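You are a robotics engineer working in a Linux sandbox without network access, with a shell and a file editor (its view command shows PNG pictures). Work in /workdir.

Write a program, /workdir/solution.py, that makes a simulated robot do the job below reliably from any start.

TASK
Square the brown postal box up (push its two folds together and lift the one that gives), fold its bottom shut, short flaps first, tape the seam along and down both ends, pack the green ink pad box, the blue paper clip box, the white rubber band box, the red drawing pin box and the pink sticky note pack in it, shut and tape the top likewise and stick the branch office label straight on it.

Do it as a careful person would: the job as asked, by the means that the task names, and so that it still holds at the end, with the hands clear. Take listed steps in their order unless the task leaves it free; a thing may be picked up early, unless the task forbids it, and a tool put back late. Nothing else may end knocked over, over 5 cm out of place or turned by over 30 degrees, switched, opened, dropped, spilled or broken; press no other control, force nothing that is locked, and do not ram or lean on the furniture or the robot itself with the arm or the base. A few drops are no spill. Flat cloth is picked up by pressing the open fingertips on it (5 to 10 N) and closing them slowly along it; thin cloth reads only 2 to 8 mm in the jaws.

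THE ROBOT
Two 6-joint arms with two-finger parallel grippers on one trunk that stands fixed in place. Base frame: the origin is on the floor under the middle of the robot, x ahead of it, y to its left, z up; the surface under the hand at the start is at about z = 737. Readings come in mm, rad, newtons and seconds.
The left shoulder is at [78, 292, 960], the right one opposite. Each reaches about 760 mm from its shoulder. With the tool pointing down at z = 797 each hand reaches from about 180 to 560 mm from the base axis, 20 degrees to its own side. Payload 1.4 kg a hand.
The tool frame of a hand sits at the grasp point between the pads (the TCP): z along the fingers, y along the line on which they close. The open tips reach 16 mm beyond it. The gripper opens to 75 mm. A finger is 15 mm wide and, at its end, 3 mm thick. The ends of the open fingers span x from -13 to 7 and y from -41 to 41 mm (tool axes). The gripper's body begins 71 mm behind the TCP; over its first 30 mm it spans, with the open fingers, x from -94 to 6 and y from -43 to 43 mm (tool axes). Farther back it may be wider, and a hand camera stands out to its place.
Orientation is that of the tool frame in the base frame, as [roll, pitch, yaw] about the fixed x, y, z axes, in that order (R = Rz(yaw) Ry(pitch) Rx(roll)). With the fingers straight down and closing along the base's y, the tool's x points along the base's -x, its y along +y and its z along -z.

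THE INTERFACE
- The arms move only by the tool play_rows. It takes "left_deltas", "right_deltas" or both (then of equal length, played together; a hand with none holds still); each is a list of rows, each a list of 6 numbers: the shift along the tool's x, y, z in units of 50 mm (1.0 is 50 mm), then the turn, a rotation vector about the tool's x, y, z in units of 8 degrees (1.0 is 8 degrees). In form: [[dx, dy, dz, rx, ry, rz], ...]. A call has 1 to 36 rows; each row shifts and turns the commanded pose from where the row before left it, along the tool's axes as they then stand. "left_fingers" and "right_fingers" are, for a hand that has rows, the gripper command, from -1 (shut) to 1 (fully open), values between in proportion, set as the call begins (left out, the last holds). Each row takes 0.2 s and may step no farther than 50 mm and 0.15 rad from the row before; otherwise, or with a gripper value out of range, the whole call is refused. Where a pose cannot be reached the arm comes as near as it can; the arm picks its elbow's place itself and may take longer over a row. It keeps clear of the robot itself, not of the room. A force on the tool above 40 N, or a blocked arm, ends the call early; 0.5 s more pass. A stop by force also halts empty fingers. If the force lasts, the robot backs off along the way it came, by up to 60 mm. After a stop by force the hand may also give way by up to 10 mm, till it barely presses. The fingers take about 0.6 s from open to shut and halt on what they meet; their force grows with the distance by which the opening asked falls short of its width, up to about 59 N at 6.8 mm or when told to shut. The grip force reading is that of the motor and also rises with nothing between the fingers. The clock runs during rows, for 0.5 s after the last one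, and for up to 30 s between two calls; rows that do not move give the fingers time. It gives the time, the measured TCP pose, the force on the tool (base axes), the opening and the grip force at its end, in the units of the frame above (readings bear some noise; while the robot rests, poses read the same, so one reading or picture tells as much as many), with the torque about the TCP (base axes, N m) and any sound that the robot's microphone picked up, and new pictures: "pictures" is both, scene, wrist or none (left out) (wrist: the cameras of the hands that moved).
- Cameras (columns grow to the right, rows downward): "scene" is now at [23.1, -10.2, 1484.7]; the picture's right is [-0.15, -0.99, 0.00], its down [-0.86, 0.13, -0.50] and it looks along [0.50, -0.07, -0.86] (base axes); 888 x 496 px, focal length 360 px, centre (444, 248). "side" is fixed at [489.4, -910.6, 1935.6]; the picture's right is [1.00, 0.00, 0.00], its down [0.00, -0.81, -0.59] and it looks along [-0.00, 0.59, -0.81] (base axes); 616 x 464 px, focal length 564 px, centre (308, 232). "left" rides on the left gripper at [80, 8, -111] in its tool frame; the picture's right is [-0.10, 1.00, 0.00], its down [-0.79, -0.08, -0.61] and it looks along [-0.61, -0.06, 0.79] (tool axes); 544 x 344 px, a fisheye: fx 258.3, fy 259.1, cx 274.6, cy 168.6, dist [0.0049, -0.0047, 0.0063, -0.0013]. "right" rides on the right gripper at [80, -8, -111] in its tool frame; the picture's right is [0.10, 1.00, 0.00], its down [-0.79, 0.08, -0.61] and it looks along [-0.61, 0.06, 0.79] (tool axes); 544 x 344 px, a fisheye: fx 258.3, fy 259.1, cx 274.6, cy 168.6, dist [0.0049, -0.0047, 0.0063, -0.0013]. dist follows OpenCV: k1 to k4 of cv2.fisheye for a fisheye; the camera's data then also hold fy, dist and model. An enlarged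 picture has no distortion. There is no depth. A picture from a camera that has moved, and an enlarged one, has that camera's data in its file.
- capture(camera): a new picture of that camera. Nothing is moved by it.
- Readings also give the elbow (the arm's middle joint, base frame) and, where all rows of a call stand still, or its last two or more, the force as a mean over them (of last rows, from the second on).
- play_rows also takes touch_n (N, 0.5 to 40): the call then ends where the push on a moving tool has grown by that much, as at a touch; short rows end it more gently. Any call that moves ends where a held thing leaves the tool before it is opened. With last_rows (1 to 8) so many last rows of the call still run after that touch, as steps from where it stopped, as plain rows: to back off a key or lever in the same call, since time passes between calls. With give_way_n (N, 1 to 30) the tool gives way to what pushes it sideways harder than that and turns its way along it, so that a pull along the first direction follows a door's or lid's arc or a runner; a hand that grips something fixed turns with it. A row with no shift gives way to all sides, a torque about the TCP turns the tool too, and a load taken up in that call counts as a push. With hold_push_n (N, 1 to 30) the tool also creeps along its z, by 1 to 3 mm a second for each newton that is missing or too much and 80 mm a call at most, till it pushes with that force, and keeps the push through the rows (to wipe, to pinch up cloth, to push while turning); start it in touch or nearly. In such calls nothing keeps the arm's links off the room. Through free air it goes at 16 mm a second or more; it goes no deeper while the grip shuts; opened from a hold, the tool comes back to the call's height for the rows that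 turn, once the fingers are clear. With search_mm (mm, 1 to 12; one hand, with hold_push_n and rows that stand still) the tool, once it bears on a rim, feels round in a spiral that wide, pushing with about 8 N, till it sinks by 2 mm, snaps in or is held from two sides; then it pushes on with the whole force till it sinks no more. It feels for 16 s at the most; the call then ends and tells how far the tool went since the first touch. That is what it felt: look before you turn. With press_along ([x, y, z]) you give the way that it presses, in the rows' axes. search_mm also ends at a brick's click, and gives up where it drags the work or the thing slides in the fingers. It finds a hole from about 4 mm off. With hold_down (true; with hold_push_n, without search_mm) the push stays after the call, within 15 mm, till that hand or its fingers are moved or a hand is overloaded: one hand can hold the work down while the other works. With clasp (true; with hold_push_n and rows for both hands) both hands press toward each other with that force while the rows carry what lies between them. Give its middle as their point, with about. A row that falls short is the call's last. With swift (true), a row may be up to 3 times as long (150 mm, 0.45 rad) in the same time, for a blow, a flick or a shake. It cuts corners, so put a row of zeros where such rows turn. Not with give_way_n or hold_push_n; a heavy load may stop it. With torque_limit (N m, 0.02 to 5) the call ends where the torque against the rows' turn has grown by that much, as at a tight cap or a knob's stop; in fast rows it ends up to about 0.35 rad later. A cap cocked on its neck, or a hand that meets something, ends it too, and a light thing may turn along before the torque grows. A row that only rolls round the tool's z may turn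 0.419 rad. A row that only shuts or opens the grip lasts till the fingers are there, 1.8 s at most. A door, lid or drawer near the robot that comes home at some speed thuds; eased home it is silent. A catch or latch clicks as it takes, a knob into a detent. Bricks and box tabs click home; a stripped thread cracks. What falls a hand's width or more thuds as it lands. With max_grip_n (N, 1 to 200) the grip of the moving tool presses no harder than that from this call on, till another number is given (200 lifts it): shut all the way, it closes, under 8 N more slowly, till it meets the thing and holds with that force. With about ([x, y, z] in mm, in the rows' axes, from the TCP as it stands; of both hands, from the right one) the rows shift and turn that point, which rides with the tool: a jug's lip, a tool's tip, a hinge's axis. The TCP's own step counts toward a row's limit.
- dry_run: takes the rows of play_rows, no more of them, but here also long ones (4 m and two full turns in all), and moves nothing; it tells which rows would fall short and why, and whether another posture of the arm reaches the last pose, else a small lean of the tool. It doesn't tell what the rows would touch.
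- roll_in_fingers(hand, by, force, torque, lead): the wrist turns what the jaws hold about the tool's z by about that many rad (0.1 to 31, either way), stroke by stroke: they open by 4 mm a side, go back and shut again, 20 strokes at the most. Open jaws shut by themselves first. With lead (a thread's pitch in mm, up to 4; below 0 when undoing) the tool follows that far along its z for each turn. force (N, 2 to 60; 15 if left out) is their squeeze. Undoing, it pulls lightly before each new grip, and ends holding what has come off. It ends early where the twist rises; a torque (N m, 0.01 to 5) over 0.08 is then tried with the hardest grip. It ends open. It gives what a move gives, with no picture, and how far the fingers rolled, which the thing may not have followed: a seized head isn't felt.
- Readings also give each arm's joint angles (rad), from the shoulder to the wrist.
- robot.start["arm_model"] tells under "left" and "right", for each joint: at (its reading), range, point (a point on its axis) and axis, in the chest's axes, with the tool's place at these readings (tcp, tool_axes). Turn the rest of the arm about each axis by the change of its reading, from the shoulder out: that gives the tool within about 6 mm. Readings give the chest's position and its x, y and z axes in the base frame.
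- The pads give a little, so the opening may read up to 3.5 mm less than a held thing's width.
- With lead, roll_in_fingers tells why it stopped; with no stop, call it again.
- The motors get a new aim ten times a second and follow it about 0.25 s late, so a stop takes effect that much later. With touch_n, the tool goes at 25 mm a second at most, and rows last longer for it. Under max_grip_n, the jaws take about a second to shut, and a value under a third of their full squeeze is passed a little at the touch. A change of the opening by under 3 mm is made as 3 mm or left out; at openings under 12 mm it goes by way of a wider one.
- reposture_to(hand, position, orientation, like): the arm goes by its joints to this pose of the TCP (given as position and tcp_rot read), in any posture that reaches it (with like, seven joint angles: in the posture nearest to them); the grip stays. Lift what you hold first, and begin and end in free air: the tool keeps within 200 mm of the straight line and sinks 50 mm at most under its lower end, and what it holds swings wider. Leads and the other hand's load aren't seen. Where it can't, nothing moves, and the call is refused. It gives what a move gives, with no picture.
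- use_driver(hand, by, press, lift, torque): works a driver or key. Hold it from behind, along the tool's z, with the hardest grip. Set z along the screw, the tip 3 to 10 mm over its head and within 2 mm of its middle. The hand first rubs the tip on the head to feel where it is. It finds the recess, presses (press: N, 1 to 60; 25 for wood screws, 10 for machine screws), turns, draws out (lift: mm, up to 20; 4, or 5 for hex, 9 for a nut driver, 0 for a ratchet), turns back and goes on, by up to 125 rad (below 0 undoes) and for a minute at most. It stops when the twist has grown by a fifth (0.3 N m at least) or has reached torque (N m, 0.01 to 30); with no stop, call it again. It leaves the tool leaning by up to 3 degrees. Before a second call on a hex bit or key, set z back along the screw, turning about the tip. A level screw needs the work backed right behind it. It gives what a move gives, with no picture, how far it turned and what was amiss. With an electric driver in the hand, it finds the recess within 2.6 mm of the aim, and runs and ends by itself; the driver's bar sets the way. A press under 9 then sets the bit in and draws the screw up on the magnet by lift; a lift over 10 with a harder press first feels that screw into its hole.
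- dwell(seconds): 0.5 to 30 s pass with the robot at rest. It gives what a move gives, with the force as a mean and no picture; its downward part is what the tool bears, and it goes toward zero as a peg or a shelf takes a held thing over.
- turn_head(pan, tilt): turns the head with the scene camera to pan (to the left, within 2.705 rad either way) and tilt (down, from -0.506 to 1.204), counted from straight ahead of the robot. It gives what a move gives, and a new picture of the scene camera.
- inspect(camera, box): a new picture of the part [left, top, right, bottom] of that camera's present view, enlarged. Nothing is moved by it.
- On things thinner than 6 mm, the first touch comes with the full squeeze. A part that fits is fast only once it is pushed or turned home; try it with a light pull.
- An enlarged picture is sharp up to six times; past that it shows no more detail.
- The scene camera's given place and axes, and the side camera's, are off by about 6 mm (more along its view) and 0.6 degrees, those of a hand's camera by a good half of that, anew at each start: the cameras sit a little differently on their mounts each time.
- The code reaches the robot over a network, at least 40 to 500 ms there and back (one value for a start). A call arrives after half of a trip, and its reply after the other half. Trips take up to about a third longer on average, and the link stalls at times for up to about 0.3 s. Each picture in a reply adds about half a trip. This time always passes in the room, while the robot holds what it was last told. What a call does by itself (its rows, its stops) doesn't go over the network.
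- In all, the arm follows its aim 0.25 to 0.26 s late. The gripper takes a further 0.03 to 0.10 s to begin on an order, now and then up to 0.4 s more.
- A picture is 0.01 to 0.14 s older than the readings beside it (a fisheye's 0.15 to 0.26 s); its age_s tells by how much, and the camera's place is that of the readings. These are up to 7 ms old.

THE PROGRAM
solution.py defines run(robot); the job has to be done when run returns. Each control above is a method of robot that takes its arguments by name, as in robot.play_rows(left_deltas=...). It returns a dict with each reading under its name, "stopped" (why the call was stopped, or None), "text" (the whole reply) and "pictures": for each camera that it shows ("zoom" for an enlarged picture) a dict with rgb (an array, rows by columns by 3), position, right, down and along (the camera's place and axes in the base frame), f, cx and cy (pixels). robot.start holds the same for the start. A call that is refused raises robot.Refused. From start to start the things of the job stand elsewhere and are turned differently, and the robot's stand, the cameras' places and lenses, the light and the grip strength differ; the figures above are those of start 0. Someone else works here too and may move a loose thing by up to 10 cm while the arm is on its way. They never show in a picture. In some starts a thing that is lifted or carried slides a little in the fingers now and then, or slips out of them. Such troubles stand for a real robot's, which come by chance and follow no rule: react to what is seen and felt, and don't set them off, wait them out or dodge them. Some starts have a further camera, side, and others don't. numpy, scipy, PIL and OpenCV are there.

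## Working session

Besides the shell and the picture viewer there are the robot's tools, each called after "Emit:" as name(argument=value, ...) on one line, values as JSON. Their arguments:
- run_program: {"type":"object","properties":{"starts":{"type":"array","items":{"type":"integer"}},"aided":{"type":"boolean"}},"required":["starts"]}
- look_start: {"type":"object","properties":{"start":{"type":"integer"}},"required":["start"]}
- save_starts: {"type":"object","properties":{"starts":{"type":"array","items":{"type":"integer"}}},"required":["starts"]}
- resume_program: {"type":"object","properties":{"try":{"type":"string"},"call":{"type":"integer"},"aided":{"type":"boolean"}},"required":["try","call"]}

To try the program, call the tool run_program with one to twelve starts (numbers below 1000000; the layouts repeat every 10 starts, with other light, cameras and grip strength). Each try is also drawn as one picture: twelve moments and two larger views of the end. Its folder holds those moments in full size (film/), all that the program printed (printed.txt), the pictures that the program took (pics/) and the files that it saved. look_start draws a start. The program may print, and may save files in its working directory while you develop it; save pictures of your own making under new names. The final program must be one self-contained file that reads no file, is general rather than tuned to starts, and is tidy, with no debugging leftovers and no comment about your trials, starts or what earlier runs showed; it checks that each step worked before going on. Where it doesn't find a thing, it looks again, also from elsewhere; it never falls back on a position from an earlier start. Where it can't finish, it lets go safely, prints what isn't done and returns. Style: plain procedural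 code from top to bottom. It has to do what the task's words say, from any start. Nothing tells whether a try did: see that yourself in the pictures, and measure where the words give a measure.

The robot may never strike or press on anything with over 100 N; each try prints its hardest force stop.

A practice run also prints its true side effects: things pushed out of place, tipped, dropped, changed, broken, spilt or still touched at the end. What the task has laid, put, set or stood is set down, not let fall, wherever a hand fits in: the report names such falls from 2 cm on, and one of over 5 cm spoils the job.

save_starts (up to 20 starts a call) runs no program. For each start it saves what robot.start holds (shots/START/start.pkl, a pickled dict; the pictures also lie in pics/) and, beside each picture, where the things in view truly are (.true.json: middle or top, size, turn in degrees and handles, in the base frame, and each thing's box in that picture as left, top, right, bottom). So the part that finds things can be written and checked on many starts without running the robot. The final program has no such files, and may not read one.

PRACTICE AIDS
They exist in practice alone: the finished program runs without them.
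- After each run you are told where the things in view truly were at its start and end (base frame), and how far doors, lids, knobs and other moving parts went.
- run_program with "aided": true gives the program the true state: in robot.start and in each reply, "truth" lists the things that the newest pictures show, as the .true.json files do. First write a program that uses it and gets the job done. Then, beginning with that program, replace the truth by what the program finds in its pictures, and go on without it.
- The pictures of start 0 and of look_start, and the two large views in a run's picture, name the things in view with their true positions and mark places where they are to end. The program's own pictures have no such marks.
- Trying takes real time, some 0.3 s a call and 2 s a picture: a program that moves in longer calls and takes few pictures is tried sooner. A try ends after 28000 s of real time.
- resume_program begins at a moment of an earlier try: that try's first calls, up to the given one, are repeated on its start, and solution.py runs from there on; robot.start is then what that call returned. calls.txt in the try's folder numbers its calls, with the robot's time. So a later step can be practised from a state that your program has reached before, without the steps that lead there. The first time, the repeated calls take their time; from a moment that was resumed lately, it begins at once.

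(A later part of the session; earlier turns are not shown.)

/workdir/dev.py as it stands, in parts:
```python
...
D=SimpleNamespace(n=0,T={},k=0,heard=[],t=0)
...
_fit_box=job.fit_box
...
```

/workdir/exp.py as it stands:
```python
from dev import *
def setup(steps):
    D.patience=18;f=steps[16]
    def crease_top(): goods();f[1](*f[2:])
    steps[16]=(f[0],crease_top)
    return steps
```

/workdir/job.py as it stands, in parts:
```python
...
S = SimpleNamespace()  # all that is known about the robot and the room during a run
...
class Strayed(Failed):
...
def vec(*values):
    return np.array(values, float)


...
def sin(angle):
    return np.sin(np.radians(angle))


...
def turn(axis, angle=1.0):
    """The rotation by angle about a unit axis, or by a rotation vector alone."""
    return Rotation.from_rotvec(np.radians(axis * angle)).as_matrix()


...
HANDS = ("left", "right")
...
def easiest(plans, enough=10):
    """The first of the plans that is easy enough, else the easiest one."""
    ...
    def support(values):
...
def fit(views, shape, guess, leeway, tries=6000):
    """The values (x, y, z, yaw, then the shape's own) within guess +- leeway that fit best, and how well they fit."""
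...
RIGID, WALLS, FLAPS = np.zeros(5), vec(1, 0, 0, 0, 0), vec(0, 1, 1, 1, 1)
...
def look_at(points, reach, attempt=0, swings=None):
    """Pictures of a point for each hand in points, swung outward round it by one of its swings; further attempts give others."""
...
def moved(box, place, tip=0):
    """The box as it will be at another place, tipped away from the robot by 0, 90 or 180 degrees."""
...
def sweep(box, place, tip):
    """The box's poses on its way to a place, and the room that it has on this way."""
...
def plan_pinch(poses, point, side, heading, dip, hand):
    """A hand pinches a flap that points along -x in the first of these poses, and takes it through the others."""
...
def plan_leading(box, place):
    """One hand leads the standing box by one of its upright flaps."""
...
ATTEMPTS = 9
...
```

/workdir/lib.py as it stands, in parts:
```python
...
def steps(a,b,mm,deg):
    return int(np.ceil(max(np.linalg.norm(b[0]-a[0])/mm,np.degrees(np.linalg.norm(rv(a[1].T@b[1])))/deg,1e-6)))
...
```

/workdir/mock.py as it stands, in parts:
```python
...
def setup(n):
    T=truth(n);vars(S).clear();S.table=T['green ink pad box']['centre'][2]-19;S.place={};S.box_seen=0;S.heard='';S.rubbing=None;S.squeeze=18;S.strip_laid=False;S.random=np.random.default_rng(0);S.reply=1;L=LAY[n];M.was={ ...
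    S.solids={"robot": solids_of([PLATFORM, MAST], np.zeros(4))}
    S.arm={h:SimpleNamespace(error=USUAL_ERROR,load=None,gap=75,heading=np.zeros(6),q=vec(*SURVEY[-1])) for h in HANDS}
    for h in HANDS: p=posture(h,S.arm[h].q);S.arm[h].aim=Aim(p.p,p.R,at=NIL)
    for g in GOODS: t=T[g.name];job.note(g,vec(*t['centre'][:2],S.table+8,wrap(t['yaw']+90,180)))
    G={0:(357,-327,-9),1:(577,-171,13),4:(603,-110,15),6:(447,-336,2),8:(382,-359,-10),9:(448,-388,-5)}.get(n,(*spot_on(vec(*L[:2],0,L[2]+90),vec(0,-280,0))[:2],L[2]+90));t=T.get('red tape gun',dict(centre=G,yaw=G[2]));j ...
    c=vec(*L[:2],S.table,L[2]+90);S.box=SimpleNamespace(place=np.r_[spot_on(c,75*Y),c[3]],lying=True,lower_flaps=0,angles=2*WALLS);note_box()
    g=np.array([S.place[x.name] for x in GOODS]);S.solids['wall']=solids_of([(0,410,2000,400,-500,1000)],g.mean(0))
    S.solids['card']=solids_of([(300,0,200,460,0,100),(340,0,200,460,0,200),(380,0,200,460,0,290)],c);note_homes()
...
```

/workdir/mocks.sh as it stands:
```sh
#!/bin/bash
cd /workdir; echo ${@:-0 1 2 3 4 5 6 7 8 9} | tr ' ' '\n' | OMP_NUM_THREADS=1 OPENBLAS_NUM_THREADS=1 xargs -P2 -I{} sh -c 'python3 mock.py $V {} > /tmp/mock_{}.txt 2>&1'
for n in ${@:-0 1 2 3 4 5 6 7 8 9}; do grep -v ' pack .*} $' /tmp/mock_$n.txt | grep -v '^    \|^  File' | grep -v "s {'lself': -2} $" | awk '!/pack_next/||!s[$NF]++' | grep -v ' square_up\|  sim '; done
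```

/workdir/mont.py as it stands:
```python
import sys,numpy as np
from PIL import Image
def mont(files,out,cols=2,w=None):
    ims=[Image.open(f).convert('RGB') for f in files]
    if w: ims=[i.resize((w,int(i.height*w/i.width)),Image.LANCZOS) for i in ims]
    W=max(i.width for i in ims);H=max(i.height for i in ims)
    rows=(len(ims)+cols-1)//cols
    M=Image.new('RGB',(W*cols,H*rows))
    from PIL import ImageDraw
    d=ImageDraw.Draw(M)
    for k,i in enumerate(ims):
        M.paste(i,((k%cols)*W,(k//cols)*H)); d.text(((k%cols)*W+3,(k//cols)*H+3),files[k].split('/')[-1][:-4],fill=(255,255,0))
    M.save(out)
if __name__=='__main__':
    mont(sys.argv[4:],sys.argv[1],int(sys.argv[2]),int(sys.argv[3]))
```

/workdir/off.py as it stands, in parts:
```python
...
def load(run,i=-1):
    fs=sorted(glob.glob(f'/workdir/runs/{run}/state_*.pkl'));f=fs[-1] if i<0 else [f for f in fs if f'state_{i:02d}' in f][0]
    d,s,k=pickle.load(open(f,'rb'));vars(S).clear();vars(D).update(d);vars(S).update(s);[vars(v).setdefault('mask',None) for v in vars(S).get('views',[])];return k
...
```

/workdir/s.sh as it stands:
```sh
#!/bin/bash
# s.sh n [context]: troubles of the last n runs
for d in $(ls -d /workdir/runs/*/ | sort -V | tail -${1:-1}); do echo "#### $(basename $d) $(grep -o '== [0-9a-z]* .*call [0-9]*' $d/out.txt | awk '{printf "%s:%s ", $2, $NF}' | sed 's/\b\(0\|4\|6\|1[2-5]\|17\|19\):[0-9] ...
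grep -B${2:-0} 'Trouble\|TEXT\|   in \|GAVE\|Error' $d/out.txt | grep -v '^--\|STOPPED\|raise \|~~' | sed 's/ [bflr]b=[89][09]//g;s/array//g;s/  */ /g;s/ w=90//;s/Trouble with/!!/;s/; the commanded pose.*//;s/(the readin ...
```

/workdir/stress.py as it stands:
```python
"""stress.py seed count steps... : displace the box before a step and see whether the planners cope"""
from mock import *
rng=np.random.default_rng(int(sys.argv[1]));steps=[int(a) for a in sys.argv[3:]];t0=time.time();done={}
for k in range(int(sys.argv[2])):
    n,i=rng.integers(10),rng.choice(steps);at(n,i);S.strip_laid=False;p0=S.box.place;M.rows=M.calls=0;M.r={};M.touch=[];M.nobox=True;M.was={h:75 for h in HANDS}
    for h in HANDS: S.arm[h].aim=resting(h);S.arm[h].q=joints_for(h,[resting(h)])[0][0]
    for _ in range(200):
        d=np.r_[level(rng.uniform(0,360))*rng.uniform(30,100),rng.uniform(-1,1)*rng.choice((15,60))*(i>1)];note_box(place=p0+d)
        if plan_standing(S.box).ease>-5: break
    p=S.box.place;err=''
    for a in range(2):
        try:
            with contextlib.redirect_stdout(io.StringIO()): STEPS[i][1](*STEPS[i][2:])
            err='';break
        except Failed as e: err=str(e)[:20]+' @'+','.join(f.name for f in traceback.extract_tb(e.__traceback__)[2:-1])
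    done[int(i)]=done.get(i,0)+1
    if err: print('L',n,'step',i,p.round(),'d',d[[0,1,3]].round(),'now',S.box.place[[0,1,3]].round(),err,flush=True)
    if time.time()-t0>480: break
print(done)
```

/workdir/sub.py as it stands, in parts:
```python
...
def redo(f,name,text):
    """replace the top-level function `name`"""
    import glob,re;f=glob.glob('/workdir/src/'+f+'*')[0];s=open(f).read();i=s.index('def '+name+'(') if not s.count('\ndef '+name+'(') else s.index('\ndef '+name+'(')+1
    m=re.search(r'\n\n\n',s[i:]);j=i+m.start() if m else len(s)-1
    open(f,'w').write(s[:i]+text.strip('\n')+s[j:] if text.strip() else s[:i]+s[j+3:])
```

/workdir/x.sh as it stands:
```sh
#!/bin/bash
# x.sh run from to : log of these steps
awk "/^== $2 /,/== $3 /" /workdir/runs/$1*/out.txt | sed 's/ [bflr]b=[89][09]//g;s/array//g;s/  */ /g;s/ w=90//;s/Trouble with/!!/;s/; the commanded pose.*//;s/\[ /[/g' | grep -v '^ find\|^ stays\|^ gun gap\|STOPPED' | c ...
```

```bash
cd /workdir && ./x.sh 123_start152 2 7 | head -42; ./x.sh 123_start165 5 7 | head -24; ls runs/123_start152/1[01]*png runs/123_start165/1[01]*png; python3 mont.py v/a.png 3 420 runs/123_start152/10*_raised.png runs/123_start152/113_trouble.png runs/123_start165/112_trouble.png
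```

```text
== 2 stand_up call 43 t 135.1
 box [467 114 17 86 0 0 0 0] moved [0 0 0] q 0.28 46 true [7.9 -9.4 -0.2] yaw-0.5 w=85
50 raised [-59.9 35.4 43.7] yaw-5.1 w=82 | l[6 -2 2]F[-1 0 -2] 
 box [391 127 12 83 0 0 0 0] moved [8 -2 1] q 0.28 54 true [8.8 2.4 -0.3] yaw-0.4 w=82
== 3 crease_short_flap call 53 t 168.1
 box [392 126 13 83 0 0 0 0] moved [1 -1 0] q 0.30 56 true [8.3 3.2 -0.4] yaw-0.5 w=82
63 push [10.6 0.3 -0.5] yaw-1.0 w=87 rb=93 | l[1 -2 -3]F[-1 2 3] r[4 4 8]F[0 2 -8] 
 box [393 132 12 88 1 2 50 -1] moved [2 5 0] q 0.30 68 true [8.1 -4. -0.4] yaw-0.3 w=87 rb=48
== 4 crease_short_flap call 67 t 204.2
 box [393 131 12 88 1 2 50 -1] moved [1 -1 0] q 0.30 70 true [7.7 -3.3 -0.4] yaw-0.3 w=87 rb=48
77 push [3.4 7.2 -0.3] yaw+1.8 w=87 lb=106 rb=48 | l[0 -3 -6]F[-1 3 -2] r[-7 6 0]F[0 -1 1] 
 box [389 140 16 86 1 1 50 55] moved [-3 9 4] q 0.32 82 true [8.3 -2.3 -0.4] yaw-0.3 w=86 lb=56 rb=48
== 5 fold_near_flap call 81 t 240.6
 ease 1
 box [390 140 16 86 1 1 50 55] moved [1 0 0] q 0.27 84 true [7.9 -2. -0.3] yaw-0.4 w=86 lb=56 rb=48
86 short [8.7 0.7 -0.4] yaw+0.2 w=87 lb=114 rb=109 | l[-11 2 -15]F[0 1 -3] r[-8 -3 -9]F[1 1 -5] 
90 rolled [0.3 -0.1 -0.6] yaw+0.9 w=87 bb=28 lb=113 rb=100 | l[-6 1 -7]F[-1 2 -7] r[-7 1 4]F[2 0 -9] 
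 ease 5
 goal 26 angle 19 r 53 vigour 1.0
 goal 45 angle 43 r 51 vigour 1.1
 goal 69 angle 76 r 58 vigour 1.2
 goal 90 angle 89 r 56 vigour 1.0
99 near [4. -2.4 -0.4] yaw+2.5 w=88 bb=25 lb=112 | l[-5 3 -6]F[-2 2 -7] r[-2 -1 -1]F[1 1 -11] 
 box [387 156 25 91 50 10 91 85] moved [-2 16 9] q 0.36 103 true [7.3 -10.2 -0.4] yaw-0.2 w=91 bb=10 fb=49 lb=86 rb=87
== 6 fold_far_flap call 102 t 288.4
 box [387 156 25 91 50 10 91 85] moved [0 0 0] q 0.33 105 true [7.3 -9.8 -0.4] yaw-0.3 w=91 bb=10 fb=49 lb=86 rb=87
108 raised [7.5 -10.2 -0.4] yaw-0.3 w=91 bb=10 fb=49 lb=86 rb=87 | 
 box [388 155 25 91 50 10 91 85] moved [-70 7 7] q 0.36 112 true [7. -9.4 -0.4] yaw-0.3 w=91 bb=10 fb=49 lb=86 rb=87
!! folding the far bottom flap: the box did not come along.
112 in fold_far_flap bring_box carry
113 trouble [7. -9.4 -0.4] yaw-0.3 w=91 bb=10 fb=49 lb=86 rb=87 | 
 box [387 156 25 91 50 11 87 85] moved [-1 1 0] q 0.38 117 true [7.3 -10.1 -0.3] yaw-0.4 w=91 bb=10 fb=49 lb=86 rb=87
 box [388 156 25 91 50 11 87 85] moved [0 0 0] q 0.34 119 true [7. -9.8 -0.4] yaw-0.3 w=91 bb=10 fb=49 lb=86 rb=87
122 raised [7.2 -10.1 -0.4] yaw-0.4 w=91 bb=10 fb=49 lb=86 rb=87 | 
 box [388 156 25 91 50 11 87 85] moved [-70 7 7] q 0.37 126 true [7. -9.7 -0.4] yaw-0.3 w=91 bb=10 fb=49 lb=86 rb=87
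!! folding the far bottom flap: the box did not come along.
126 in fold_far_flap bring_box carry
127 trouble [7. -9.8 -0.4] yaw-0.3 w=91 bb=10 fb=49 lb=86 rb=87 | 
 box [387 156 25 91 50 11 85 85] moved [-1 0 0] q 0.37 131 true [7.4 -10.3 -0.3] yaw-0.2 w=91 bb=10 fb=49 lb=86 rb=87
 box [387 156 25 91 50 11 85 85] moved [0 0 0] q 0.35 133 true [7.1 -9.8 -0.4] yaw-0.2 w=91 bb=10 fb=49 lb=86 rb=87
136 raised [7.3 -10.3 -0.4] yaw-0.3 w=91 bb=10 fb=49 lb=86 rb=87 | 
 box [388 155 25 91 50 11 85 85] moved [-70 7 7] q 0.36 140 true [6.9 -9.4 -0.4] yaw-0.3 w=91 bb=10 fb=49 lb=86 rb=87
== 5 fold_near_flap call 83 t 267.5
 box [380 39 -6 87 2 0 50 56] moved [1 -1 0] q 0.27 86 true [7.9 7.3 3. ] yaw-0.0 w=86 lb=57 rb=49
88 short [10.6 8.8 3.1] yaw+0.2 w=87 lb=116 rb=109 | l[-10 5 -16]F[1 1 -3] r[-7 -5 -9]F[1 1 -4] 
92 rolled [2.6 7.2 3.1] yaw+0.7 w=87 bb=29 lb=113 rb=100 | l[-7 0 -8]F[-1 4 -5] r[-5 -1 3]F[4 2 -10] 
 goal 26 angle 28 r 59 vigour 1.0
 goal 54 angle 58 r 58 vigour 1.0
 goal 84 angle 88 r 55 vigour 1.0
100 near [7.5 6.2 5.1] yaw+3.8 w=88 bb=26 lb=114 | l[-5 3 -6]F[0 2 -7] r[-3 -4 -1]F[0 1 -12] 
101 TEXT ['left hand out of reach, approached as far as the arm can: row 2 (row 2: the arm would meet the other arm; short by 4.0 mm and 0.017 rad)']
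!! folding the near bottom flap: an arm did not follow its aim.
101 in fold_near_flap shut_near_flap draw_back move play
102 trouble [7.4 7. 3. ] yaw+4.9 w=88 bb=25 lb=112 | r[-4 -5 -2]F[1 1 -12] 
103 TEXT ['left hand out of reach, approached as far as the arm can: row 1 (row 1: the arm would meet the other arm; short by 12.0 mm and 0.035 rad)']
104 TEXT ['left hand out of reach, approached as far as the arm can: row 1 (row 1: the arm would meet the other arm; short by 13.0 mm and 0.035 rad)']
 box [378 55 14 88 50 69 132 87] moved [-1 15 20] q 0.28 107 true [7.9 -1.4 3.3] yaw-1.5 TILT2 w=88 bb=11 fb=50 lb=88 rb=85
== 6 fold_far_flap call 106 t 322.1
 astray 27.0
 box [380 53 14 88 50 69 132 87] moved [1 -2 0] q 0.26 109 true [8. 4.1 3. ] yaw-0.1 w=88 bb=11 fb=50 lb=88 rb=85
!! folding the far bottom flap: the far flap is not between the fingers.
111 in fold_far_flap
112 trouble [9.4 27.3 3.1] yaw+0.7 w=88 bb=11 fb=50 lb=88 rb=85 | 
 box [373 80 15 88 50 86 142 88] moved [-5 25 1] q 0.28 116 true [8.5 2. 3.1] yaw-0.1 w=88 bb=11 fb=50 lb=88 rb=85
 astray 21.0
 box [374 79 15 88 50 86 142 88] moved [1 -1 0] q 0.26 118 true [8.1 3.4 3. ] yaw+0.1 w=88 bb=11 fb=50 lb=88 rb=85
runs/123_start152/108_raised.png
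runs/123_start152/113_trouble.png
runs/123_start165/100_near.png
runs/123_start165/102_trouble.png
runs/123_start165/112_trouble.png
```

View /workdir/v/a.png

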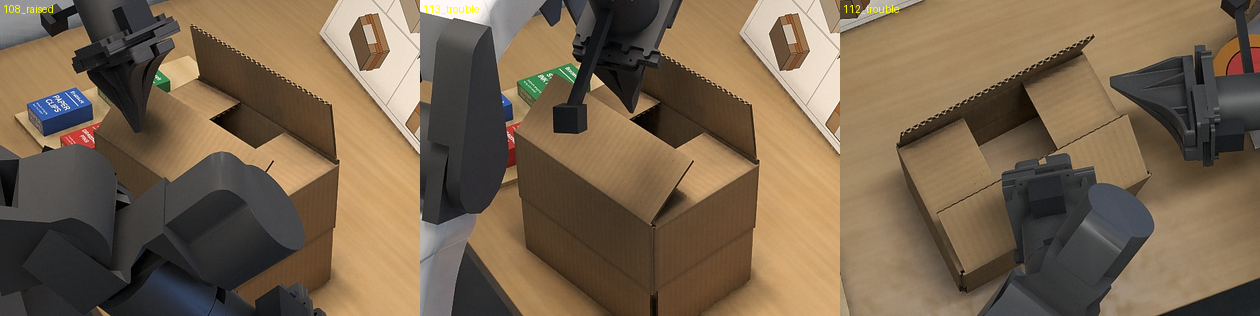

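```bash
cd /workdir && cat src/50_fit.py off.py
```

```text
# ---------------------------------------------------------------- fitting shapes to the edges in pictures

DIRECTIONS = 12
SPREADS = (7, 3, 0)  # pixels by which an edge may be missed, from the rough search to the fine one


def arm_mask(view):
    """Which pixels show an arm, or nothing."""
    if view.mask is not None:
        return view.mask
    height, width = view.rgb.shape[:2]
    rays = sight(view, np.mgrid[2:width:4, 2:height:4].T - 0.5) @ view.R.T
    mask = np.zeros(rays.shape[:2], bool)
    for hand, (centres, radii) in zip(HANDS, view.covers):
        if hand == view.camera:
            centres = (centres - view.meant.p) @ view.meant.R @ view.tool.R.T + view.tool.p
        reach = norm(centres[0] - view.p)
        apart = reach > radii + 25
        mask |= (rays @ unit(centres[0, apart] - view.p).T > np.sqrt(1 - ((radii + 3) / reach)[apart] ** 2)).any(-1)
    rim = cv2.dilate(cv2.erode((view.rgb.max(-1) < 4).astype(np.uint8), np.ones((5, 5))), np.ones((15, 15)))
    view.mask = (cv2.resize(mask.astype(np.uint8), (width, height)) | rim) > 0
    return view.mask


def edge_maps(view):
    """For each spread and direction, how much each pixel speaks for an edge (above 0) or against one, in ten-thousandths."""
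    tone = cv2.GaussianBlur(np.log(view.rgb + np.float32(15)), (0, 0), 1.1)
    slope = {order: cv2.Sobel(tone, -1, *order, scale=sum(order) / 8) for order in ((1, 0), (0, 1), (2, 0), (1, 1), (0, 2))}
    steps = []
    for angle in np.arange(DIRECTIONS) * 180 / DIRECTIONS:
        c, s, (v, u) = float(cos(angle)), float(sin(angle)), np.mgrid[-5:6, -5:6]
        streak = np.exp(-(u * c + v * s) ** 2 / 30 - (v * c - u * s) ** 2 / 0.5)
        step = cv2.filter2D(slope[0, 1] * c - slope[1, 0] * s, -1, streak)
        line = cv2.filter2D(slope[0, 2] * c * c - slope[1, 1] * 2 * c * s + slope[2, 0] * s * s, -1, streak)
        steps.append(np.sqrt(cv2.transform(step * step + 2.5 * line * line, np.ones((1, 3)))))
    peak = cv2.dilate(np.max(steps, 0), np.ones((5, 5))) + 1e-6
    shown = ~arm_mask(view)
    grain = 2 * np.percentile(peak[shown], 35) if shown.any() else 1
    clear = (np.array(steps) / peak) ** 3 * peak**2 / (peak**2 + grain**2) * shown
    maps = []
    for spread in SPREADS:
        disc = cv2.getStructuringElement(cv2.MORPH_ELLIPSE, (spread + 1 + spread % 2,) * 2)
        layers = np.array([cv2.GaussianBlur(cv2.dilate(layer, disc), (0, 0), 0.5 + spread / 3) for layer in clear])
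        maps.append(np.int16((layers - cv2.blur(layers.mean(0), (31, 31)) - 0.1) * shown * 1e4))
    return maps


def placed(faces, values):
    """Shapes set down at the x, y, z and yaw that begin each row of values."""
    turns = turn(Z, values[:, 3:4]).transpose(0, 2, 1)
    return (faces.reshape(len(faces), -1, 3) @ turns + values[:, None, :3]).reshape(len(values), *faces.shape[1:])


def hidden(view, points, faces):
    """Which points lie behind one of the rectangular faces."""
    sides = faces[:, [1, 3]] - faces[:, :1]
    normal = unit(np.cross(sides[:, 0], sides[:, 1]))
    rays = unit(points - view.p)[..., None, :]
    depth = dot(faces[:, 0] - view.p, normal) / (dot(rays, normal) + 1e-9)
    shares = dot((view.p + rays * depth[..., None] - faces[:, 0])[..., None, :], sides) / dot(sides, sides)
    return ((abs(shares - 0.5) < 0.52).all(-1) & (depth > 0) & (depth < norm(points - view.p)[..., None] - 8)).any(-1)


def edge_support(views, maps, shape, around, count):
    """A measure of how well the edges of a shape, as far as they show at the values around, lie on the pictures' edges."""
    shares = ((np.arange(count) + 0.5) / count)[:, None]

    def edges(values):
        faces = placed(shape(values[:, 4:]), values)
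        return faces, faces.reshape(len(faces), -1, 1, 3), (np.roll(faces, 1, 2) - faces).reshape(len(faces), -1, 1, 3)

    faces, starts, runs = edges(around[None])
    points = (starts + runs * shares)[0]
    weights = [~hidden(view, points, faces[0]) * norm(runs[0]) for view in views]

    def support(values):
        _, starts, runs = edges(values)
        total = seen = 0
        for view, layers, weight in zip(views, maps, weights):
            used = weight.any(1)
            pixels = project(view, starts[:, used] + runs[:, used] * shares)
            layer = np.round(azimuth(np.gradient(pixels, axis=2)) * DIRECTIONS / 180) % DIRECTIONS
            inside = (pixels[..., 1] > 0) & (pixels[..., 1] < layers.shape[1] - 1)
            pixels[..., 1] += layer * layers.shape[1]
            marks = sample(layers.reshape(-1, layers.shape[2]), pixels.reshape(len(values), -1, 2)) * inside.reshape(len(values), -1)
            total, seen = total + marks @ weight[used].ravel() / 1e4, seen + (marks != 0) @ weight[used].ravel()
        return total / count, total / (seen + 100 * count)

    return support


# The support is summed over all edges that should show, and the quality is its mean.
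Fit = namedtuple("Fit", "values support quality")


def fit(views, shape, guess, leeway, tries=6000):
    """The values (x, y, z, yaw, then the shape's own) within guess +- leeway that fit best, and how well they fit."""
    random = np.random.default_rng(0)
    maps = list(zip(*[edge_maps(view) for view in views]))
    stride = np.minimum(leeway / 2, np.r_[6, 6, 4, 3, [8] * (len(guess) - 4)])
    pool = guess + leeway * random.uniform(-1, 1, (tries, len(guess))) * random.choice([0.15, 0.4, 1, 1], (tries, 1))
    support = edge_support(views, maps[0], shape, guess, 4)
    pool = pool[np.argsort(-np.concatenate([support(part)[0] for part in np.array_split(pool, 1 + tries // 500)]))]
    results = []
    while len(pool) and len(results) < 6:
        values, sway = pool[0], stride
        pool = pool[(abs(pool - values) > 2 * stride + 1)[:, leeway > 0][:, :4].any(1)]
        for spread in (0, 1, 2):
            support = edge_support(views, maps[spread], shape, values, 5 + 2 * spread)
            for _ in range(4):
                trials = np.clip(values + sway * random.normal(size=(70, len(guess))), guess - leeway, guess + leeway)
                elite = trials[np.argsort(-support(trials)[0])[:8]]
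                values, sway = elite.mean(0), (sway + elite.std(0)) / 2
        results.append(Fit(values, *np.ravel(support(values[None]))))
    return max(results, key=lambda result: result.support)
"""offline helpers"""
import sys,glob,os;sys.path.insert(0,'/workdir')
from dev import *
import dev,job
def load(run,i=-1):
    fs=sorted(glob.glob(f'/workdir/runs/{run}/state_*.pkl'));f=fs[-1] if i<0 else [f for f in fs if f'state_{i:02d}' in f][0]
    d,s,k=pickle.load(open(f,'rb'));vars(S).clear();vars(D).update(d);vars(S).update(s);[vars(v).setdefault('mask',None) for v in vars(S).get('views',[])];return k
def sheet(ims,cols,name='a',w=None):
    ims=[cv2.resize(i,(w,int(i.shape[0]*w/i.shape[1])),interpolation=cv2.INTER_AREA) if w else i for i in ims]
    H=max(i.shape[0] for i in ims);W=max(i.shape[1] for i in ims);M=np.zeros((H*-(-len(ims)//cols),W*cols,3),np.uint8)
    for k,i in enumerate(ims): M[k//cols*H:k//cols*H+i.shape[0],k%cols*W:k%cols*W+i.shape[1]]=i if i.ndim==3 else i[...,None]
    Image.fromarray(M).save(f'/workdir/v/{name}.png')
def patch_views():
    V=S.views
    for i,v in enumerate(V):
        if hasattr(v,'covers'): continue
        k=(i if v.camera!='scene' else 10)//2*2;v.covers=[cover(h,V[k+j].q[None]) for j,h in enumerate(HANDS)]
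        if v.camera!='scene': v.meant=posture(v.camera,v.q)
def draw(v,shape,values,im=None,col=(0,255,255),crop=0):
    im=v.rgb.copy() if im is None else im;F=placed(shape(values[None,4:]),values[None])[0]
    P=F.reshape(-1,1,3)+(np.roll(F,1,1)-F).reshape(-1,1,3)*np.linspace(0,1,12)[:,None];u=project(v,P)[~hidden(v,P,F)]
    for p in u.round().astype(int): cv2.circle(im,tuple(map(int,p)),0 if v.bend is not None else 1,col,-1)
    if crop:
        c=(u.max(0)+u.min(0))/2;s=crop/(np.ptp(u,axis=0).max()*1.25+10);im=cv2.warpAffine(im,np.c_[np.eye(2)*s,crop/2-c*s],(crop,crop))
    return im
```

```bash
cd /workdir && sed -n '99,106p' runs/123_start165/calls.txt | cut -c1-260; grep -h "TEXT" runs/1[0-2]*/out.txt | sed 's/^[0-9]* //;s/approached as far as the arm can//;s/hand out of reach,//' | sed 's/rows\? [0-9]*[,:0-9 -]*/row /g;s/short by \([0-9]*\).*/\1/' | sort | uniq -c | sort -rn | awk '{k=$0; sub(/^ *[0-9]+ /,"",k); n=$NF; sub(/ [0-9]+$/,"",k); a[k]=a[k]" "n"x"$1} END{for(k in a) print k, a[k]}' | cut -c1-330; grep -h -A2 "TEXT.*other arm" runs/1[0-2]*/out.txt | grep "  in " | sed 's/^[0-9]* *//' | sort | uniq -c; python3 - <<'EOF'
import glob,re,numpy as np
R=[]
for f in glob.glob('/workdir/runs/1[0-2]*/out.txt'):
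    for l in open(f):
        m=re.search(r'box \[([^\]]*)\] moved.*true.*w=\d+(.*)',l)
        if m:
            v=[int(x) for x in m[1].split()];t=dict(re.findall(r'(\w\w)=(-?\d+)',m[2]))
            R.append((f[14:26],v,t))
import collections
print(sorted(collections.Counter(int(x)//3*3 for f,v,t in R for k,x in t.items() if k[0] in 'bf').items()))
print(sorted(collections.Counter(x//3*3 for f,v,t in R for x in v[4:6]).items()))
print(sorted(collections.Counter(x//6*6 for f,v,t in R for x in v[6:8]).items()))
EOF
```

```text
99 307.0 s play_rows
100 307.3 s inspect
101 308.9 s play_rows
102 309.5 s inspect
103 311.4 s play_rows
104 312.8 s play_rows
105 316.4 s play_rows
106 322.1 s play_rows
TEXT ["right  : row (row the arm would meet the robot's body;  10x3 6x2 5x2 4x2 3x2 12x2 9x1 7x1 13x1
TEXT ["left  : row (row the arm would meet the robot's body;  21x1 14x1 13x1
TEXT ['right  : row (row the arm would meet the other arm;  6x1 11x1
TEXT ["right  : row (row the arm can't take that pose from this posture;  0x5
TEXT ['left  : row (row the arm would meet the other arm;  8x3 7x2 18x2 15x2 9x1 40x1 4x1 34x1 25x1 22x1 17x1 16x1 14x1 13x1 12x1 10x1
      2 in fold_near_flap shut_near_flap draw_back move play
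      1 in lay_label move play
      1 in stick_label lay_label look_at look_from travel play
[(3, 54), (6, 25), (9, 66), (12, 68), (15, 126), (33, 5), (36, 69), (39, 570), (42, 10), (45, 7), (48, 416), (51, 511), (87, 108), (90, 2108)]
[(-3, 278), (0, 2740), (3, 190), (6, 32), (9, 51), (12, 74), (15, 124), (24, 2), (36, 46), (39, 551), (42, 81), (45, 34), (48, 297), (51, 597), (54, 15), (57, 2), (69, 2), (72, 2), (81, 2), (84, 86), (87, 87), (90, 897), (93, 24), (96, 8), (105, 4), (111, 2), (126, 2), (138, 2)]
[(-6, 476), (0, 2089), (6, 4), (12, 2), (18, 1), (36, 59), (42, 128), (48, 377), (54, 88), (60, 16), (66, 1), (72, 2), (78, 120), (84, 1211), (90, 1580), (96, 51), (102, 9), (126, 2), (132, 8), (138, 6), (144, 2)]
```

```bash
cd /workdir && ./ed <<'EOF'
redo('62','plan_leading','''def plan_leading(box, place):
    """One hand leads the standing box by one of its upright flaps."""
    poses, room = sweep(box, place, 0)

    def plans(angle, outward, hinge, along):
        turned = [(centre, R @ turn(Z, outward) @ turn(Y, 90)) for centre, R in poses]
        for heading, side, hand in itertools.product((35, 55, 15), (1, -1), HANDS):
            yield plan_pinch(turned, vec(-88, -side * along, hinge - 42 * sin(angle)), side, heading, 0, hand)
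    flaps = zip(box.angles[1:], (180, 0, -90, 90), (77, 77, 112, 112), (25, 25, 0, 0))
    plan = easiest((plan for flap in flaps if flap[0] < 19 and room > -4 for plan in plans(*flap)), enough=5)
    return plan._replace(ease=min(plan.ease, room))
''')
sub('50','''def fit(views, shape, guess, leeway, tries=6000):
    """The values (x, y, z, yaw, then the shape's own) within guess +- leeway that fit best, and how well they fit."""
    random = np.random.default_rng(0)
''','''def fit(views, shape, guess, leeway, tries=6000, most=np.inf):
    """The values (x, y, z, yaw, then the shape's own) within guess +- leeway and below most that fit best, and how well they fit."""
    random, most = np.random.default_rng(0), np.clip(most, guess, guess + leeway)
''')
sub('50','''    pool = guess + leeway * random.uniform(-1, 1, (tries, len(guess))) * random.choice([0.15, 0.4, 1, 1], (tries, 1))
''','''    pool = guess + random.uniform(-leeway, most - guess, (tries, len(guess))) * random.choice([0.15, 0.4, 1, 1], (tries, 1))
''')
sub('50','guess - leeway, guess + leeway)\n                elite','guess - leeway, most)\n                elite')
sub('55','''RIGID, WALLS, FLAPS = np.zeros(5), vec(1, 0, 0, 0, 0), vec(0, 1, 1, 1, 1)
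''','''RIGID, WALLS, FLAPS = np.zeros(5), vec(1, 0, 0, 0, 0), vec(0, 1, 1, 1, 1)
SPRUNG_BACK = np.r_[[np.inf] * 5, 58, 58, 96, 96]  # no flap stays folded any farther by itself
''')
sub('55','int(reach * spin * 2)), box)','int(reach * spin * 2), SPRUNG_BACK), box)')
sub('55','''        views = look_at({hand: middle for hand in hands}, 380, attempt)
''','''        views = look_at({hand: middle for hand in hands}, 380, (attempt + S.setbacks // 2) % 3)
''')
sub('90','''    for _ in range(ATTEMPTS):
        try:
            step(*arguments)''','''    for S.setbacks in range(ATTEMPTS):
        try:
            step(*arguments)''')
EOF
grep -n "angles=" src/*.py | cut -c1-170; sed -i 's/S.strip_laid=False;S.random/S.strip_laid=False;S.setbacks=0;S.random/' dev.py mock.py; sed -i 's/S.strip_laid=False;p0/S.strip_laid=False;S.setbacks=0;p0/' stress.py; cat > t.py <<'EOF'
from off import *
import dev
load('123_start165',5)
for f in sorted(glob.glob('runs/123_start165/fit_1[01]*.pkl'))[:3]:
    views,a,before,S.table,T,n=pickle.load(open(f,'rb'));print(f,before.angles,a[:3])
    if a[0][1]==0: continue
    for ang in ((88,2,20,90,90),(88,50,58,96,88),(90,45,12,70,70),(90,45,42,85,85)):
        S.box=copy.deepcopy(before);S.box.angles=vec(*ang);dev._fit_box(views,*a);print()
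EOF
python3 t.py
```

```text
src/55_things.py:226:        note_box(place=vec(*values[:2], S.table, values[3]), angles=values[4:], lying=box.lying, lower_flaps=box.lower_flaps)
src/55_things.py:287:    S.box = SimpleNamespace(place=vec(*(0.6 * board + 0.4 * S.place[GUN.name])[:3], 0), lying=True, lower_flaps=0, angles=2 * WALLS)
src/60_square.py:89:    note_box(angles=35 * WALLS)
src/60_square.py:107:    note_box(place=S.box.place + np.r_[(left.p - paths["left"][1].p)[:2], 0, 0], angles=90 * WALLS)
src/60_square.py:119:        note_box(angles=60 * WALLS)
src/64_fold.py:134:    note_box(angles=vec(88, 0, 0, 45 * (folded or pusher == "left"), 45 * (folded and pusher == "left")))
src/64_fold.py:180:    note_box(angles=vec(S.box.angles[0], S.box.angles[1], 20, 90, 90))
src/64_fold.py:187:    note_box(angles=vec(90, *expected))
src/70_tape.py:294:    note_box(angles=90 * (WALLS + FLAPS))
src/70_tape.py:306:    note_box(angles=90 * (WALLS + FLAPS))
runs/123_start165/fit_107.pkl [86.6  1.6 20.  90.  90. ] (array([ 5., 50., 50., 45., 45.]), 110, 30)
   box [378  55  14  88  50  52  87  48] moved [-1 15 20] q 0.26  
   box [378  55  14  88  50  12  87  88] moved [-1 15 19] q 0.31  
   box [378  55  14  88  27  12  45  89] moved [-1 15 20] q 0.26  
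   box [378  55  14  88  27  12  55  88] moved [-2 15 20] q 0.27  
runs/123_start165/fit_109.pkl [ 88.3  49.9  69.4 132.5  87.1] (array([0., 0., 0., 0., 0.]),)
runs/123_start165/fit_116.pkl [ 88.3  49.9  69.4 132.5  87.1] (array([ 5., 50., 50., 45., 45.]), 110, 30)
   box [373  80  15  88  26  12  83  87] moved [-5 25  1] q 0.27  
   box [373  80  15  88  50  44  95  87] moved [-5 25  1] q 0.28  
   box [373  80  15  88  50  12  83  88] moved [-5 25  1] q 0.31  
   box [373  80  15  89  50  12  84  88] moved [-5 25  1] q 0.31  
```

```bash
cd /workdir && cat > t.py <<'EOF'
from off import *
import dev,io,re
load('123_start165',5)
rng=np.random.default_rng(0);fs=sorted(glob.glob('runs/12[23]_*/fit_*.pkl'));rng.shuffle(fs);k=0;bad=0;N=0;t0=time.time()
for f in ['runs/123_start165/fit_107.pkl','runs/123_start165/fit_116.pkl']+[f for f in fs if '165' not in f[:18] and '152' not in f[:18]]:
    views,a,before,S.table,T,n=pickle.load(open(f,'rb'))
    if a[0][1]!=50: continue
    e='top' if before.lower_flaps else 'bottom'
    tr=[T.get(f'{s} {e} flap') for s in('front','back','left','right')]
    if any(t is None or t['n']<n-3 for t in tr[:2]): continue
    tr=sorted([t['now'] for t in tr[:2]])[::-1]+[87,87]
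    if tr[0]<30: continue
    for ang in (before.angles,(88,2,20,90,90),(90,45,12,70,70),(90,45,42,85,85)):
        S.box=copy.deepcopy(before);S.box.angles=np.minimum(vec(*ang),(99,58,58,96,96))
        with contextlib.redirect_stdout(io.StringIO()): dev._fit_box(views,*a)
        N+=1
        if abs(S.box.angles[1:]-tr).max()>12: bad+=1;print(f[5:],S.box.angles[1:].round(),np.round(tr))
    k+=1
    if k>=16: break
print(bad,N,time.time()-t0)
EOF
python3 t.py; ./ed <<'EOF'
sub('50','''            for _ in range(4):
                trials =''','''            for index in 4 + np.flatnonzero((leeway[4:] > 40) & (spread > 0)):  # hinged parts are swept one by one
                trials = np.tile(values, (50, 1))
                trials[1:, index] = np.linspace(guess[index] - leeway[index], most[index], 49)
                values = trials[support(trials)[0].argmax()]
            for _ in range(4):
                trials =''')
EOF
python3 t.py
```

```text
123_start165/fit_107.pkl [50. 51. 88. 48.] [51. 12. 87. 87.]
123_start165/fit_107.pkl [50. 52. 87. 48.] [51. 12. 87. 87.]
123_start165/fit_107.pkl [27. 12. 45. 89.] [51. 12. 87. 87.]
123_start165/fit_107.pkl [27. 12. 55. 88.] [51. 12. 87. 87.]
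123_start165/fit_116.pkl [50. 46. 95. 87.] [51. 12. 87. 87.]
123_start165/fit_116.pkl [26. 12. 83. 87.] [51. 12. 87. 87.]
122_start154/fit_103.pkl [31. 16. 88. 89.] [50. 16. 87. 87.]
122_start150/fit_394.pkl [28. 17. 87. 85.] [50. 16. 87. 87.]
122_start150/fit_114.pkl [-11.  40.  85.  88.] [52. 40. 87. 87.]
122_start150/fit_114.pkl [52. 40. 86. 59.] [52. 40. 87. 87.]
123_start161/fit_145.pkl [-12.  39.  88.  84.] [53. 40. 87. 87.]
122_start146/fit_120.pkl [39. 40. 89. 86.] [53. 40. 87. 87.]
123_start167/fit_376.pkl [-20.  16.  87.  86.] [50. 16. 87. 87.]
123_start160/fit_114.pkl [23. 40. 89. 84.] [53. 40. 87. 87.]
123_start160/fit_114.pkl [53. 41. 90. 47.] [53. 40. 87. 87.]
122_start155/fit_434.pkl [52. 39. 71. 88.] [51. 38. 87. 87.]
16 64 98.33602404594421
0 64 112.08917665481567
```

```bash
cd /workdir && cat > exp.py <<'EOF'
from dev import *
def setup(steps):
    D.patience=5
    return steps[:8]
EOF
./mocks.sh 2 4 5 9 | grep -v "16 crease.*box\|label.*branch"
```

```text
L 2 [469. 143. 748.  14.]
  21 tape_seam [ -9 -70  55] 2s {'arms': -3} 
L 4 [556. 168. 730.  10.]
  2 stand_up [ -94 -106   -2] 15s  1lq4-@0
  3 crease_short_flap [ -94 -106   -2] 5s  4rreach@0
  4 crease_short_flap [ -94 -106   -2] 0s  4rreach@0
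  5 fold_near_flap [ -94 -106   -2] 1s  4rreach@0
  7 turn_for_taping [ -44 -120   54] 16s  2tape 3lreach@0
  9 overturn [-21 -66   9] 12s  3rq5-@0
  20 turn_for_taping [-35 -96  53] 14s  4rq6+@1
L 5 [402.  53. 732.   7.]
  2 stand_up [-42 -42 -13] 29s  4r:rob@0
  20 turn_for_taping [ 48 -77  41] 15s  2r:rob@6
  21 tape_seam [ 48 -77  41] 2s  2r:rob@6
L 9 [ 481. -118.  739.   -4.]
```

Emit:
resume_program(try="123_start152", call=102, aided=true)

```text
start 152: the program ran to its end; ended at 402 s after 42 calls; force stops 0; side effects: none; picture: runs/124_start152/film.png
truly, at the start (base frame, mm): green ink pad box middle [392.0, 503.0, 752.0], turned -75.0 degrees; brown postal box inside top [412.0, 206.0, 811.0], turned -76.0 degrees; blue paper clip box middle [286.0, 475.0, 754.0], turned -75.0 degrees; white rubber band box middle [481.0, 433.0, 756.0], turned -75.0 degrees; red drawing pin box middle [305.0, 387.0, 755.0], turned -75.0 degrees; pink sticky note pack middle [390.0, 409.0, 757.0], turned -75.0 degrees; branch office label middle [580.0, -300.0, 808.0], turned -52.0 degrees; brown postal box back bottom flap middle [405.0, 50.0, 744.0], turned to 0.0 degrees (shut 90.0, open 0.0); brown postal box right bottom flap middle [417.0, 16.0, 737.0], turned to -0.0 degrees (shut 90.0, open 0.0); brown postal box front bottom flap middle [369.0, 195.0, 735.0], turned to 0.0 degrees (shut 90.0, open 0.0); brown postal box back wall middle [486.0, 70.0, 744.0], turned to 178.0 degrees (shut 90.0, open 0.0); brown postal box left bottom flap middle [364.0, 230.0, 741.0], turned to 0.0 degrees (shut 90.0, open 0.0); brown postal box right wall middle [495.0, 35.0, 737.0], turned to 2.0 degrees (shut 90.0, open 0.0); goods board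 middle [382.0, 454.0, 737.0], turned -75.0 degrees; brown postal box left wall middle [442.0, 249.0, 741.0], turned to 2.0 degrees (shut 90.0, open 0.0); red tape gun middle [519.0, -138.0, 762.0], turned 13.0 degrees
truly, at the end (base frame, mm): brown postal box middle [433.0, -20.0, 854.0], turned -9.0 degrees; green ink pad box middle [392.0, 503.0, 752.0], turned -75.0 degrees; brown postal box inside top [445.0, 55.0, 894.0], turned -9.0 degrees; blue paper clip box middle [286.0, 475.0, 754.0], turned -75.0 degrees; white rubber band box middle [481.0, 433.0, 756.0], turned -75.0 degrees; red drawing pin box middle [305.0, 387.0, 755.0], turned -75.0 degrees; pink sticky note pack middle [390.0, 409.0, 757.0], turned -75.0 degrees; branch office label middle [580.0, -300.0, 808.0], turned -52.0 degrees; brown postal box front bottom flap middle [437.0, 9.0, 924.0], turned to 50.6 degrees (shut 90.0, open 0.0); brown postal box back bottom flap middle [454.0, 107.0, 929.0], turned to 41.0 degrees (shut 90.0, open 0.0); brown postal box left bottom flap middle [373.0, 67.0, 898.0], turned to 87.1 degrees (shut 90.0, open 0.0); brown postal box left wall middle [335.0, 74.0, 854.0], turned to 89.8 degrees (shut 90.0, open 0.0); brown postal box back wall middle [458.0, 131.0, 854.0], turned to 90.2 degrees (shut 90.0, open 0.0); brown postal box right bottom flap middle [518.0, 44.0, 898.0], turned to 86.9 degrees (shut 90.0, open 0.0); brown postal box left top flap middle [335.0, 74.0, 774.0], turned to -0.0 degrees (shut 90.0, open 0.0); brown postal box front top flap middle [433.0, -20.0, 770.0], turned to -0.1 degrees (shut 90.0, open 0.0)
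truly, parts that move: brown postal box back bottom flap turns from 90 (shut) to 0 (open) degrees: 0 at the start, -14.7 to 79 on the way, 41 at the end; brown postal box right bottom flap turns from 90 (shut) to 0 (open) degrees: -0 at the start, -0 to 109.7 on the way, 86.9 at the end; brown postal box front bottom flap turns from 90 (shut) to 0 (open) degrees: 0 at the start, -1.2 to 90.3 on the way, 50.6 at the end; brown postal box back wall turns from 90 (shut) to 0 (open) degrees: 178 at the start, 45 to 178 on the way, 90.2 at the end; brown postal box left bottom flap turns from 90 (shut) to 0 (open) degrees: 0 at the start, 0 to 117.4 on the way, 87.1 at the end; brown postal box right wall turns from 90 (shut) to 0 (open) degrees: 2 at the start, 2 to 135 on the way, 89.9 at the end; brown postal box left wall turns from 90 (shut) to 0 (open) degrees: 2 at the start, 2 to 135 on the way, 89.8 at the end; brown postal box back top flap turns from 90 (shut) to 0 (open) degrees: 0 at the start, -2 to 2.4 on the way, 0.7 at the end
```

Emit:
resume_program(try="123_start165", call=83, aided=true)

```text
start 165: the program ran to its end; ended at 423 s after 57 calls; force stops 2, the hardest at 40 N; side effects: none; picture: runs/125_start165/film.png
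truly, at the start (base frame, mm): brown postal box middle [392.0, 127.0, 738.0], turned -83.0 degrees; green ink pad box middle [379.0, 445.0, 755.0], turned -88.0 degrees; brown postal box inside top [353.0, 123.0, 815.0], turned -83.0 degrees; blue paper clip box middle [269.0, 441.0, 757.0], turned -88.0 degrees; white rubber band box middle [450.0, 357.0, 759.0], turned -88.0 degrees; red drawing pin box middle [268.0, 351.0, 758.0], turned -88.0 degrees; pink sticky note pack middle [356.0, 354.0, 760.0], turned -88.0 degrees; branch office label middle [471.0, -401.0, 811.0], turned -57.0 degrees; brown postal box back bottom flap middle [326.0, -31.0, 747.0], turned to 0.0 degrees (shut 90.0, open 0.0); goods board middle [358.0, 399.0, 740.0], turned -88.0 degrees; brown postal box front bottom flap middle [309.0, 118.0, 738.0], turned to 0.0 degrees (shut 90.0, open 0.0); brown postal box back wall middle [409.0, -22.0, 747.0], turned to 178.0 degrees (shut 90.0, open 0.0); brown postal box left bottom flap middle [309.0, 153.0, 744.0], turned to 0.0 degrees (shut 90.0, open 0.0); brown postal box right wall middle [413.0, -57.0, 741.0], turned to 2.0 degrees (shut 90.0, open 0.0); brown postal box left wall middle [388.0, 162.0, 744.0], turned to 2.0 degrees (shut 90.0, open 0.0); brown postal box back top flap middle [493.0, -12.0, 747.0], turned to 0.0 degrees (shut 90.0, open 0.0)
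truly, at the end (base frame, mm): brown postal box middle [435.0, 7.0, 858.0], turned -9.0 degrees; green ink pad box middle [379.0, 445.0, 755.0], turned -88.0 degrees; brown postal box inside top [447.0, 83.0, 897.0], turned -9.0 degrees; blue paper clip box middle [269.0, 441.0, 757.0], turned -88.0 degrees; white rubber band box middle [450.0, 357.0, 759.0], turned -88.0 degrees; red drawing pin box middle [268.0, 351.0, 758.0], turned -88.0 degrees; pink sticky note pack middle [356.0, 354.0, 760.0], turned -88.0 degrees; branch office label middle [471.0, -401.0, 811.0], turned -57.0 degrees; brown postal box front bottom flap middle [439.0, 37.0, 927.0], turned to 51.5 degrees (shut 90.0, open 0.0); brown postal box back bottom flap middle [457.0, 134.0, 932.0], turned to 41.7 degrees (shut 90.0, open 0.0); brown postal box left bottom flap middle [375.0, 95.0, 901.0], turned to 87.4 degrees (shut 90.0, open 0.0); brown postal box left wall middle [337.0, 101.0, 858.0], turned to 89.4 degrees (shut 90.0, open 0.0); brown postal box back wall middle [461.0, 159.0, 858.0], turned to 90.6 degrees (shut 90.0, open 0.0); brown postal box right bottom flap middle [521.0, 71.0, 902.0], turned to 86.7 degrees (shut 90.0, open 0.0); brown postal box left top flap middle [337.0, 101.0, 778.0], turned to -0.0 degrees (shut 90.0, open 0.0); brown postal box front top flap middle [435.0, 7.0, 774.0], turned to 0.2 degrees (shut 90.0, open 0.0)
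truly, parts that move: brown postal box back bottom flap turns from 90 (shut) to 0 (open) degrees: 0 at the start, -13.8 to 80.1 on the way, 41.7 at the end; brown postal box front bottom flap turns from 90 (shut) to 0 (open) degrees: 0 at the start, -1.4 to 90.3 on the way, 51.5 at the end; brown postal box back wall turns from 90 (shut) to 0 (open) degrees: 178 at the start, 45 to 178 on the way, 90.6 at the end; brown postal box left bottom flap turns from 90 (shut) to 0 (open) degrees: 0 at the start, 0 to 121.4 on the way, 87.4 at the end; brown postal box right wall turns from 90 (shut) to 0 (open) degrees: 2 at the start, 2 to 135 on the way, 89.4 at the end; brown postal box left wall turns from 90 (shut) to 0 (open) degrees: 2 at the start, 2 to 135 on the way, 89.4 at the end; brown postal box back top flap turns from 90 (shut) to 0 (open) degrees: 0 at the start, -0.1 to 0.6 on the way, 0.5 at the end; brown postal box left top flap turns from 90 (shut) to 0 (open) degrees: 0 at the start, 0 to 0 on the way, -0 at the end
```

```bash
cd /workdir && ./x.sh 124 6 7 160; ./x.sh 125 5 7 160 | tail -15;  ./s.sh 2
```

```text
== 6 fold_far_flap call 102 t 288.4
 box [388 155 25 91 50 10 91 85] moved [1 -1 0] q 0.34 104 true [6.9 -9.3 -0.3] yaw-0.3 w=91 bb=10 fb=49 lb=86 rb=87
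108 raised [60. -41.8 5.7] yaw-7.1 TILT4 bb=5 fb=49 lb=86 rb=87 | l[2 3 -2]F[0 -1 -2] 
 box [446 149 17 90 50 10 91 85] moved [-12 1 -1] q 0.35 112 true [7.8 -8.5 -0.3] yaw-0.2 bb=8 fb=49 lb=86 rb=87
 box [446 149 17 90 50 10 91 85] moved [0 0 0] q 0.33 114 true [7.5 -8.3 -0.4] yaw-0.3 bb=8 fb=49 lb=86 rb=87
118 held [5.7 -8.7 -0.4] yaw+0.3 bb=10 | r[1 -1 0]F[0 1 -11] 
121 far [6.3 -8.6 -0.5] yaw+0.3 bb=79 | l[2 2 2]F[-4 1 -9] r[1 0 0]F[0 1 -11] 
 box [445 148 17 90 50 41 83 41] moved [-1 -1 1] q 0.37 124 true [7.7 -7.9 -0.4] yaw-0.2 w=89 bb=41 fb=51 lb=87 rb=87
== 7 turn_for_taping call 123 t 346.2
 goal 50 angle 52 r 58 vigour 1.0
 goal 78 angle 85 r 55 vigour 1.0
99 near [8. 5.9 5.6] yaw+4.1 w=89 bb=25 lb=114 | l[-4 4 -7]F[0 2 -7] r[-4 -1 0]F[1 0 -12] 
100 TEXT ['left hand out of reach, approached as far as the arm can: row 2 (row 2: the arm would meet the other arm; short by 4.0 mm and 0.017 rad)']
!! folding the near bottom flap: stopped in row 3 (right hand): the force on the tool passed its limit at 40 N (the readings are from after the stop)
101 in fold_near_flap shut_near_flap draw_back move play
102 trouble [8.8 7. 3. ] yaw+6.6 w=89 bb=23 lb=110 | 
103 TEXT ['left hand out of reach, approached as far as the arm can: row 10 (row 10: the arm would meet the other arm; short by 7.0 mm and 0.0 rad)']
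 box [383 44 1 89 50 13 94 89] moved [3 3 7] q 0.34 108 true [8.6 2.3 3.1] yaw+0.2 w=89 bb=12 fb=50 lb=87 rb=86
== 6 fold_far_flap call 107 t 323.4
 box [383 44 1 89 50 13 94 89] moved [0 0 0] q 0.29 110 true [8.6 2. 3.1] yaw-0.1 w=89 bb=12 fb=50 lb=87 rb=86
114 held [8.2 2.3 3.1] yaw+0.2 w=89 bb=12 | r[2 -2 -1]F[0 0 -11] 
117 far [7.8 2.4 3.1] yaw+0.3 w=89 lb=91 | l[-1 -1 2]F[2 -2 -11] r[2 -2 -1]F[0 0 -12] 
 box [383 44 1 89 52 41 84 95] moved [0 0 0] q 0.33 120 true [8.4 2.8 3. ] yaw-0.2 w=89 bb=41 fb=52 lb=87 rb=87
== 7 turn_for_taping call 119 t 360.2
#### 124_start152 7:123 end:143  lifts 0
#### 125_start165 5:83 7:119 end:139  lifts 0
100 TEXT ['left hand out of reach, approached as far as the arm can: row 2 (row 2: the arm would meet the other arm; short by 4.0 mm and 0.017 rad)']
!! folding the near bottom flap: stopped in row 3 (right hand): the force on the tool passed its limit at 40 N 
101 in fold_near_flap shut_near_flap draw_back move play
103 TEXT ['left hand out of reach, approached as far as the arm can: row 10 (row 10: the arm would meet the other arm; short by 7.0 mm and 0.0 rad)']
```

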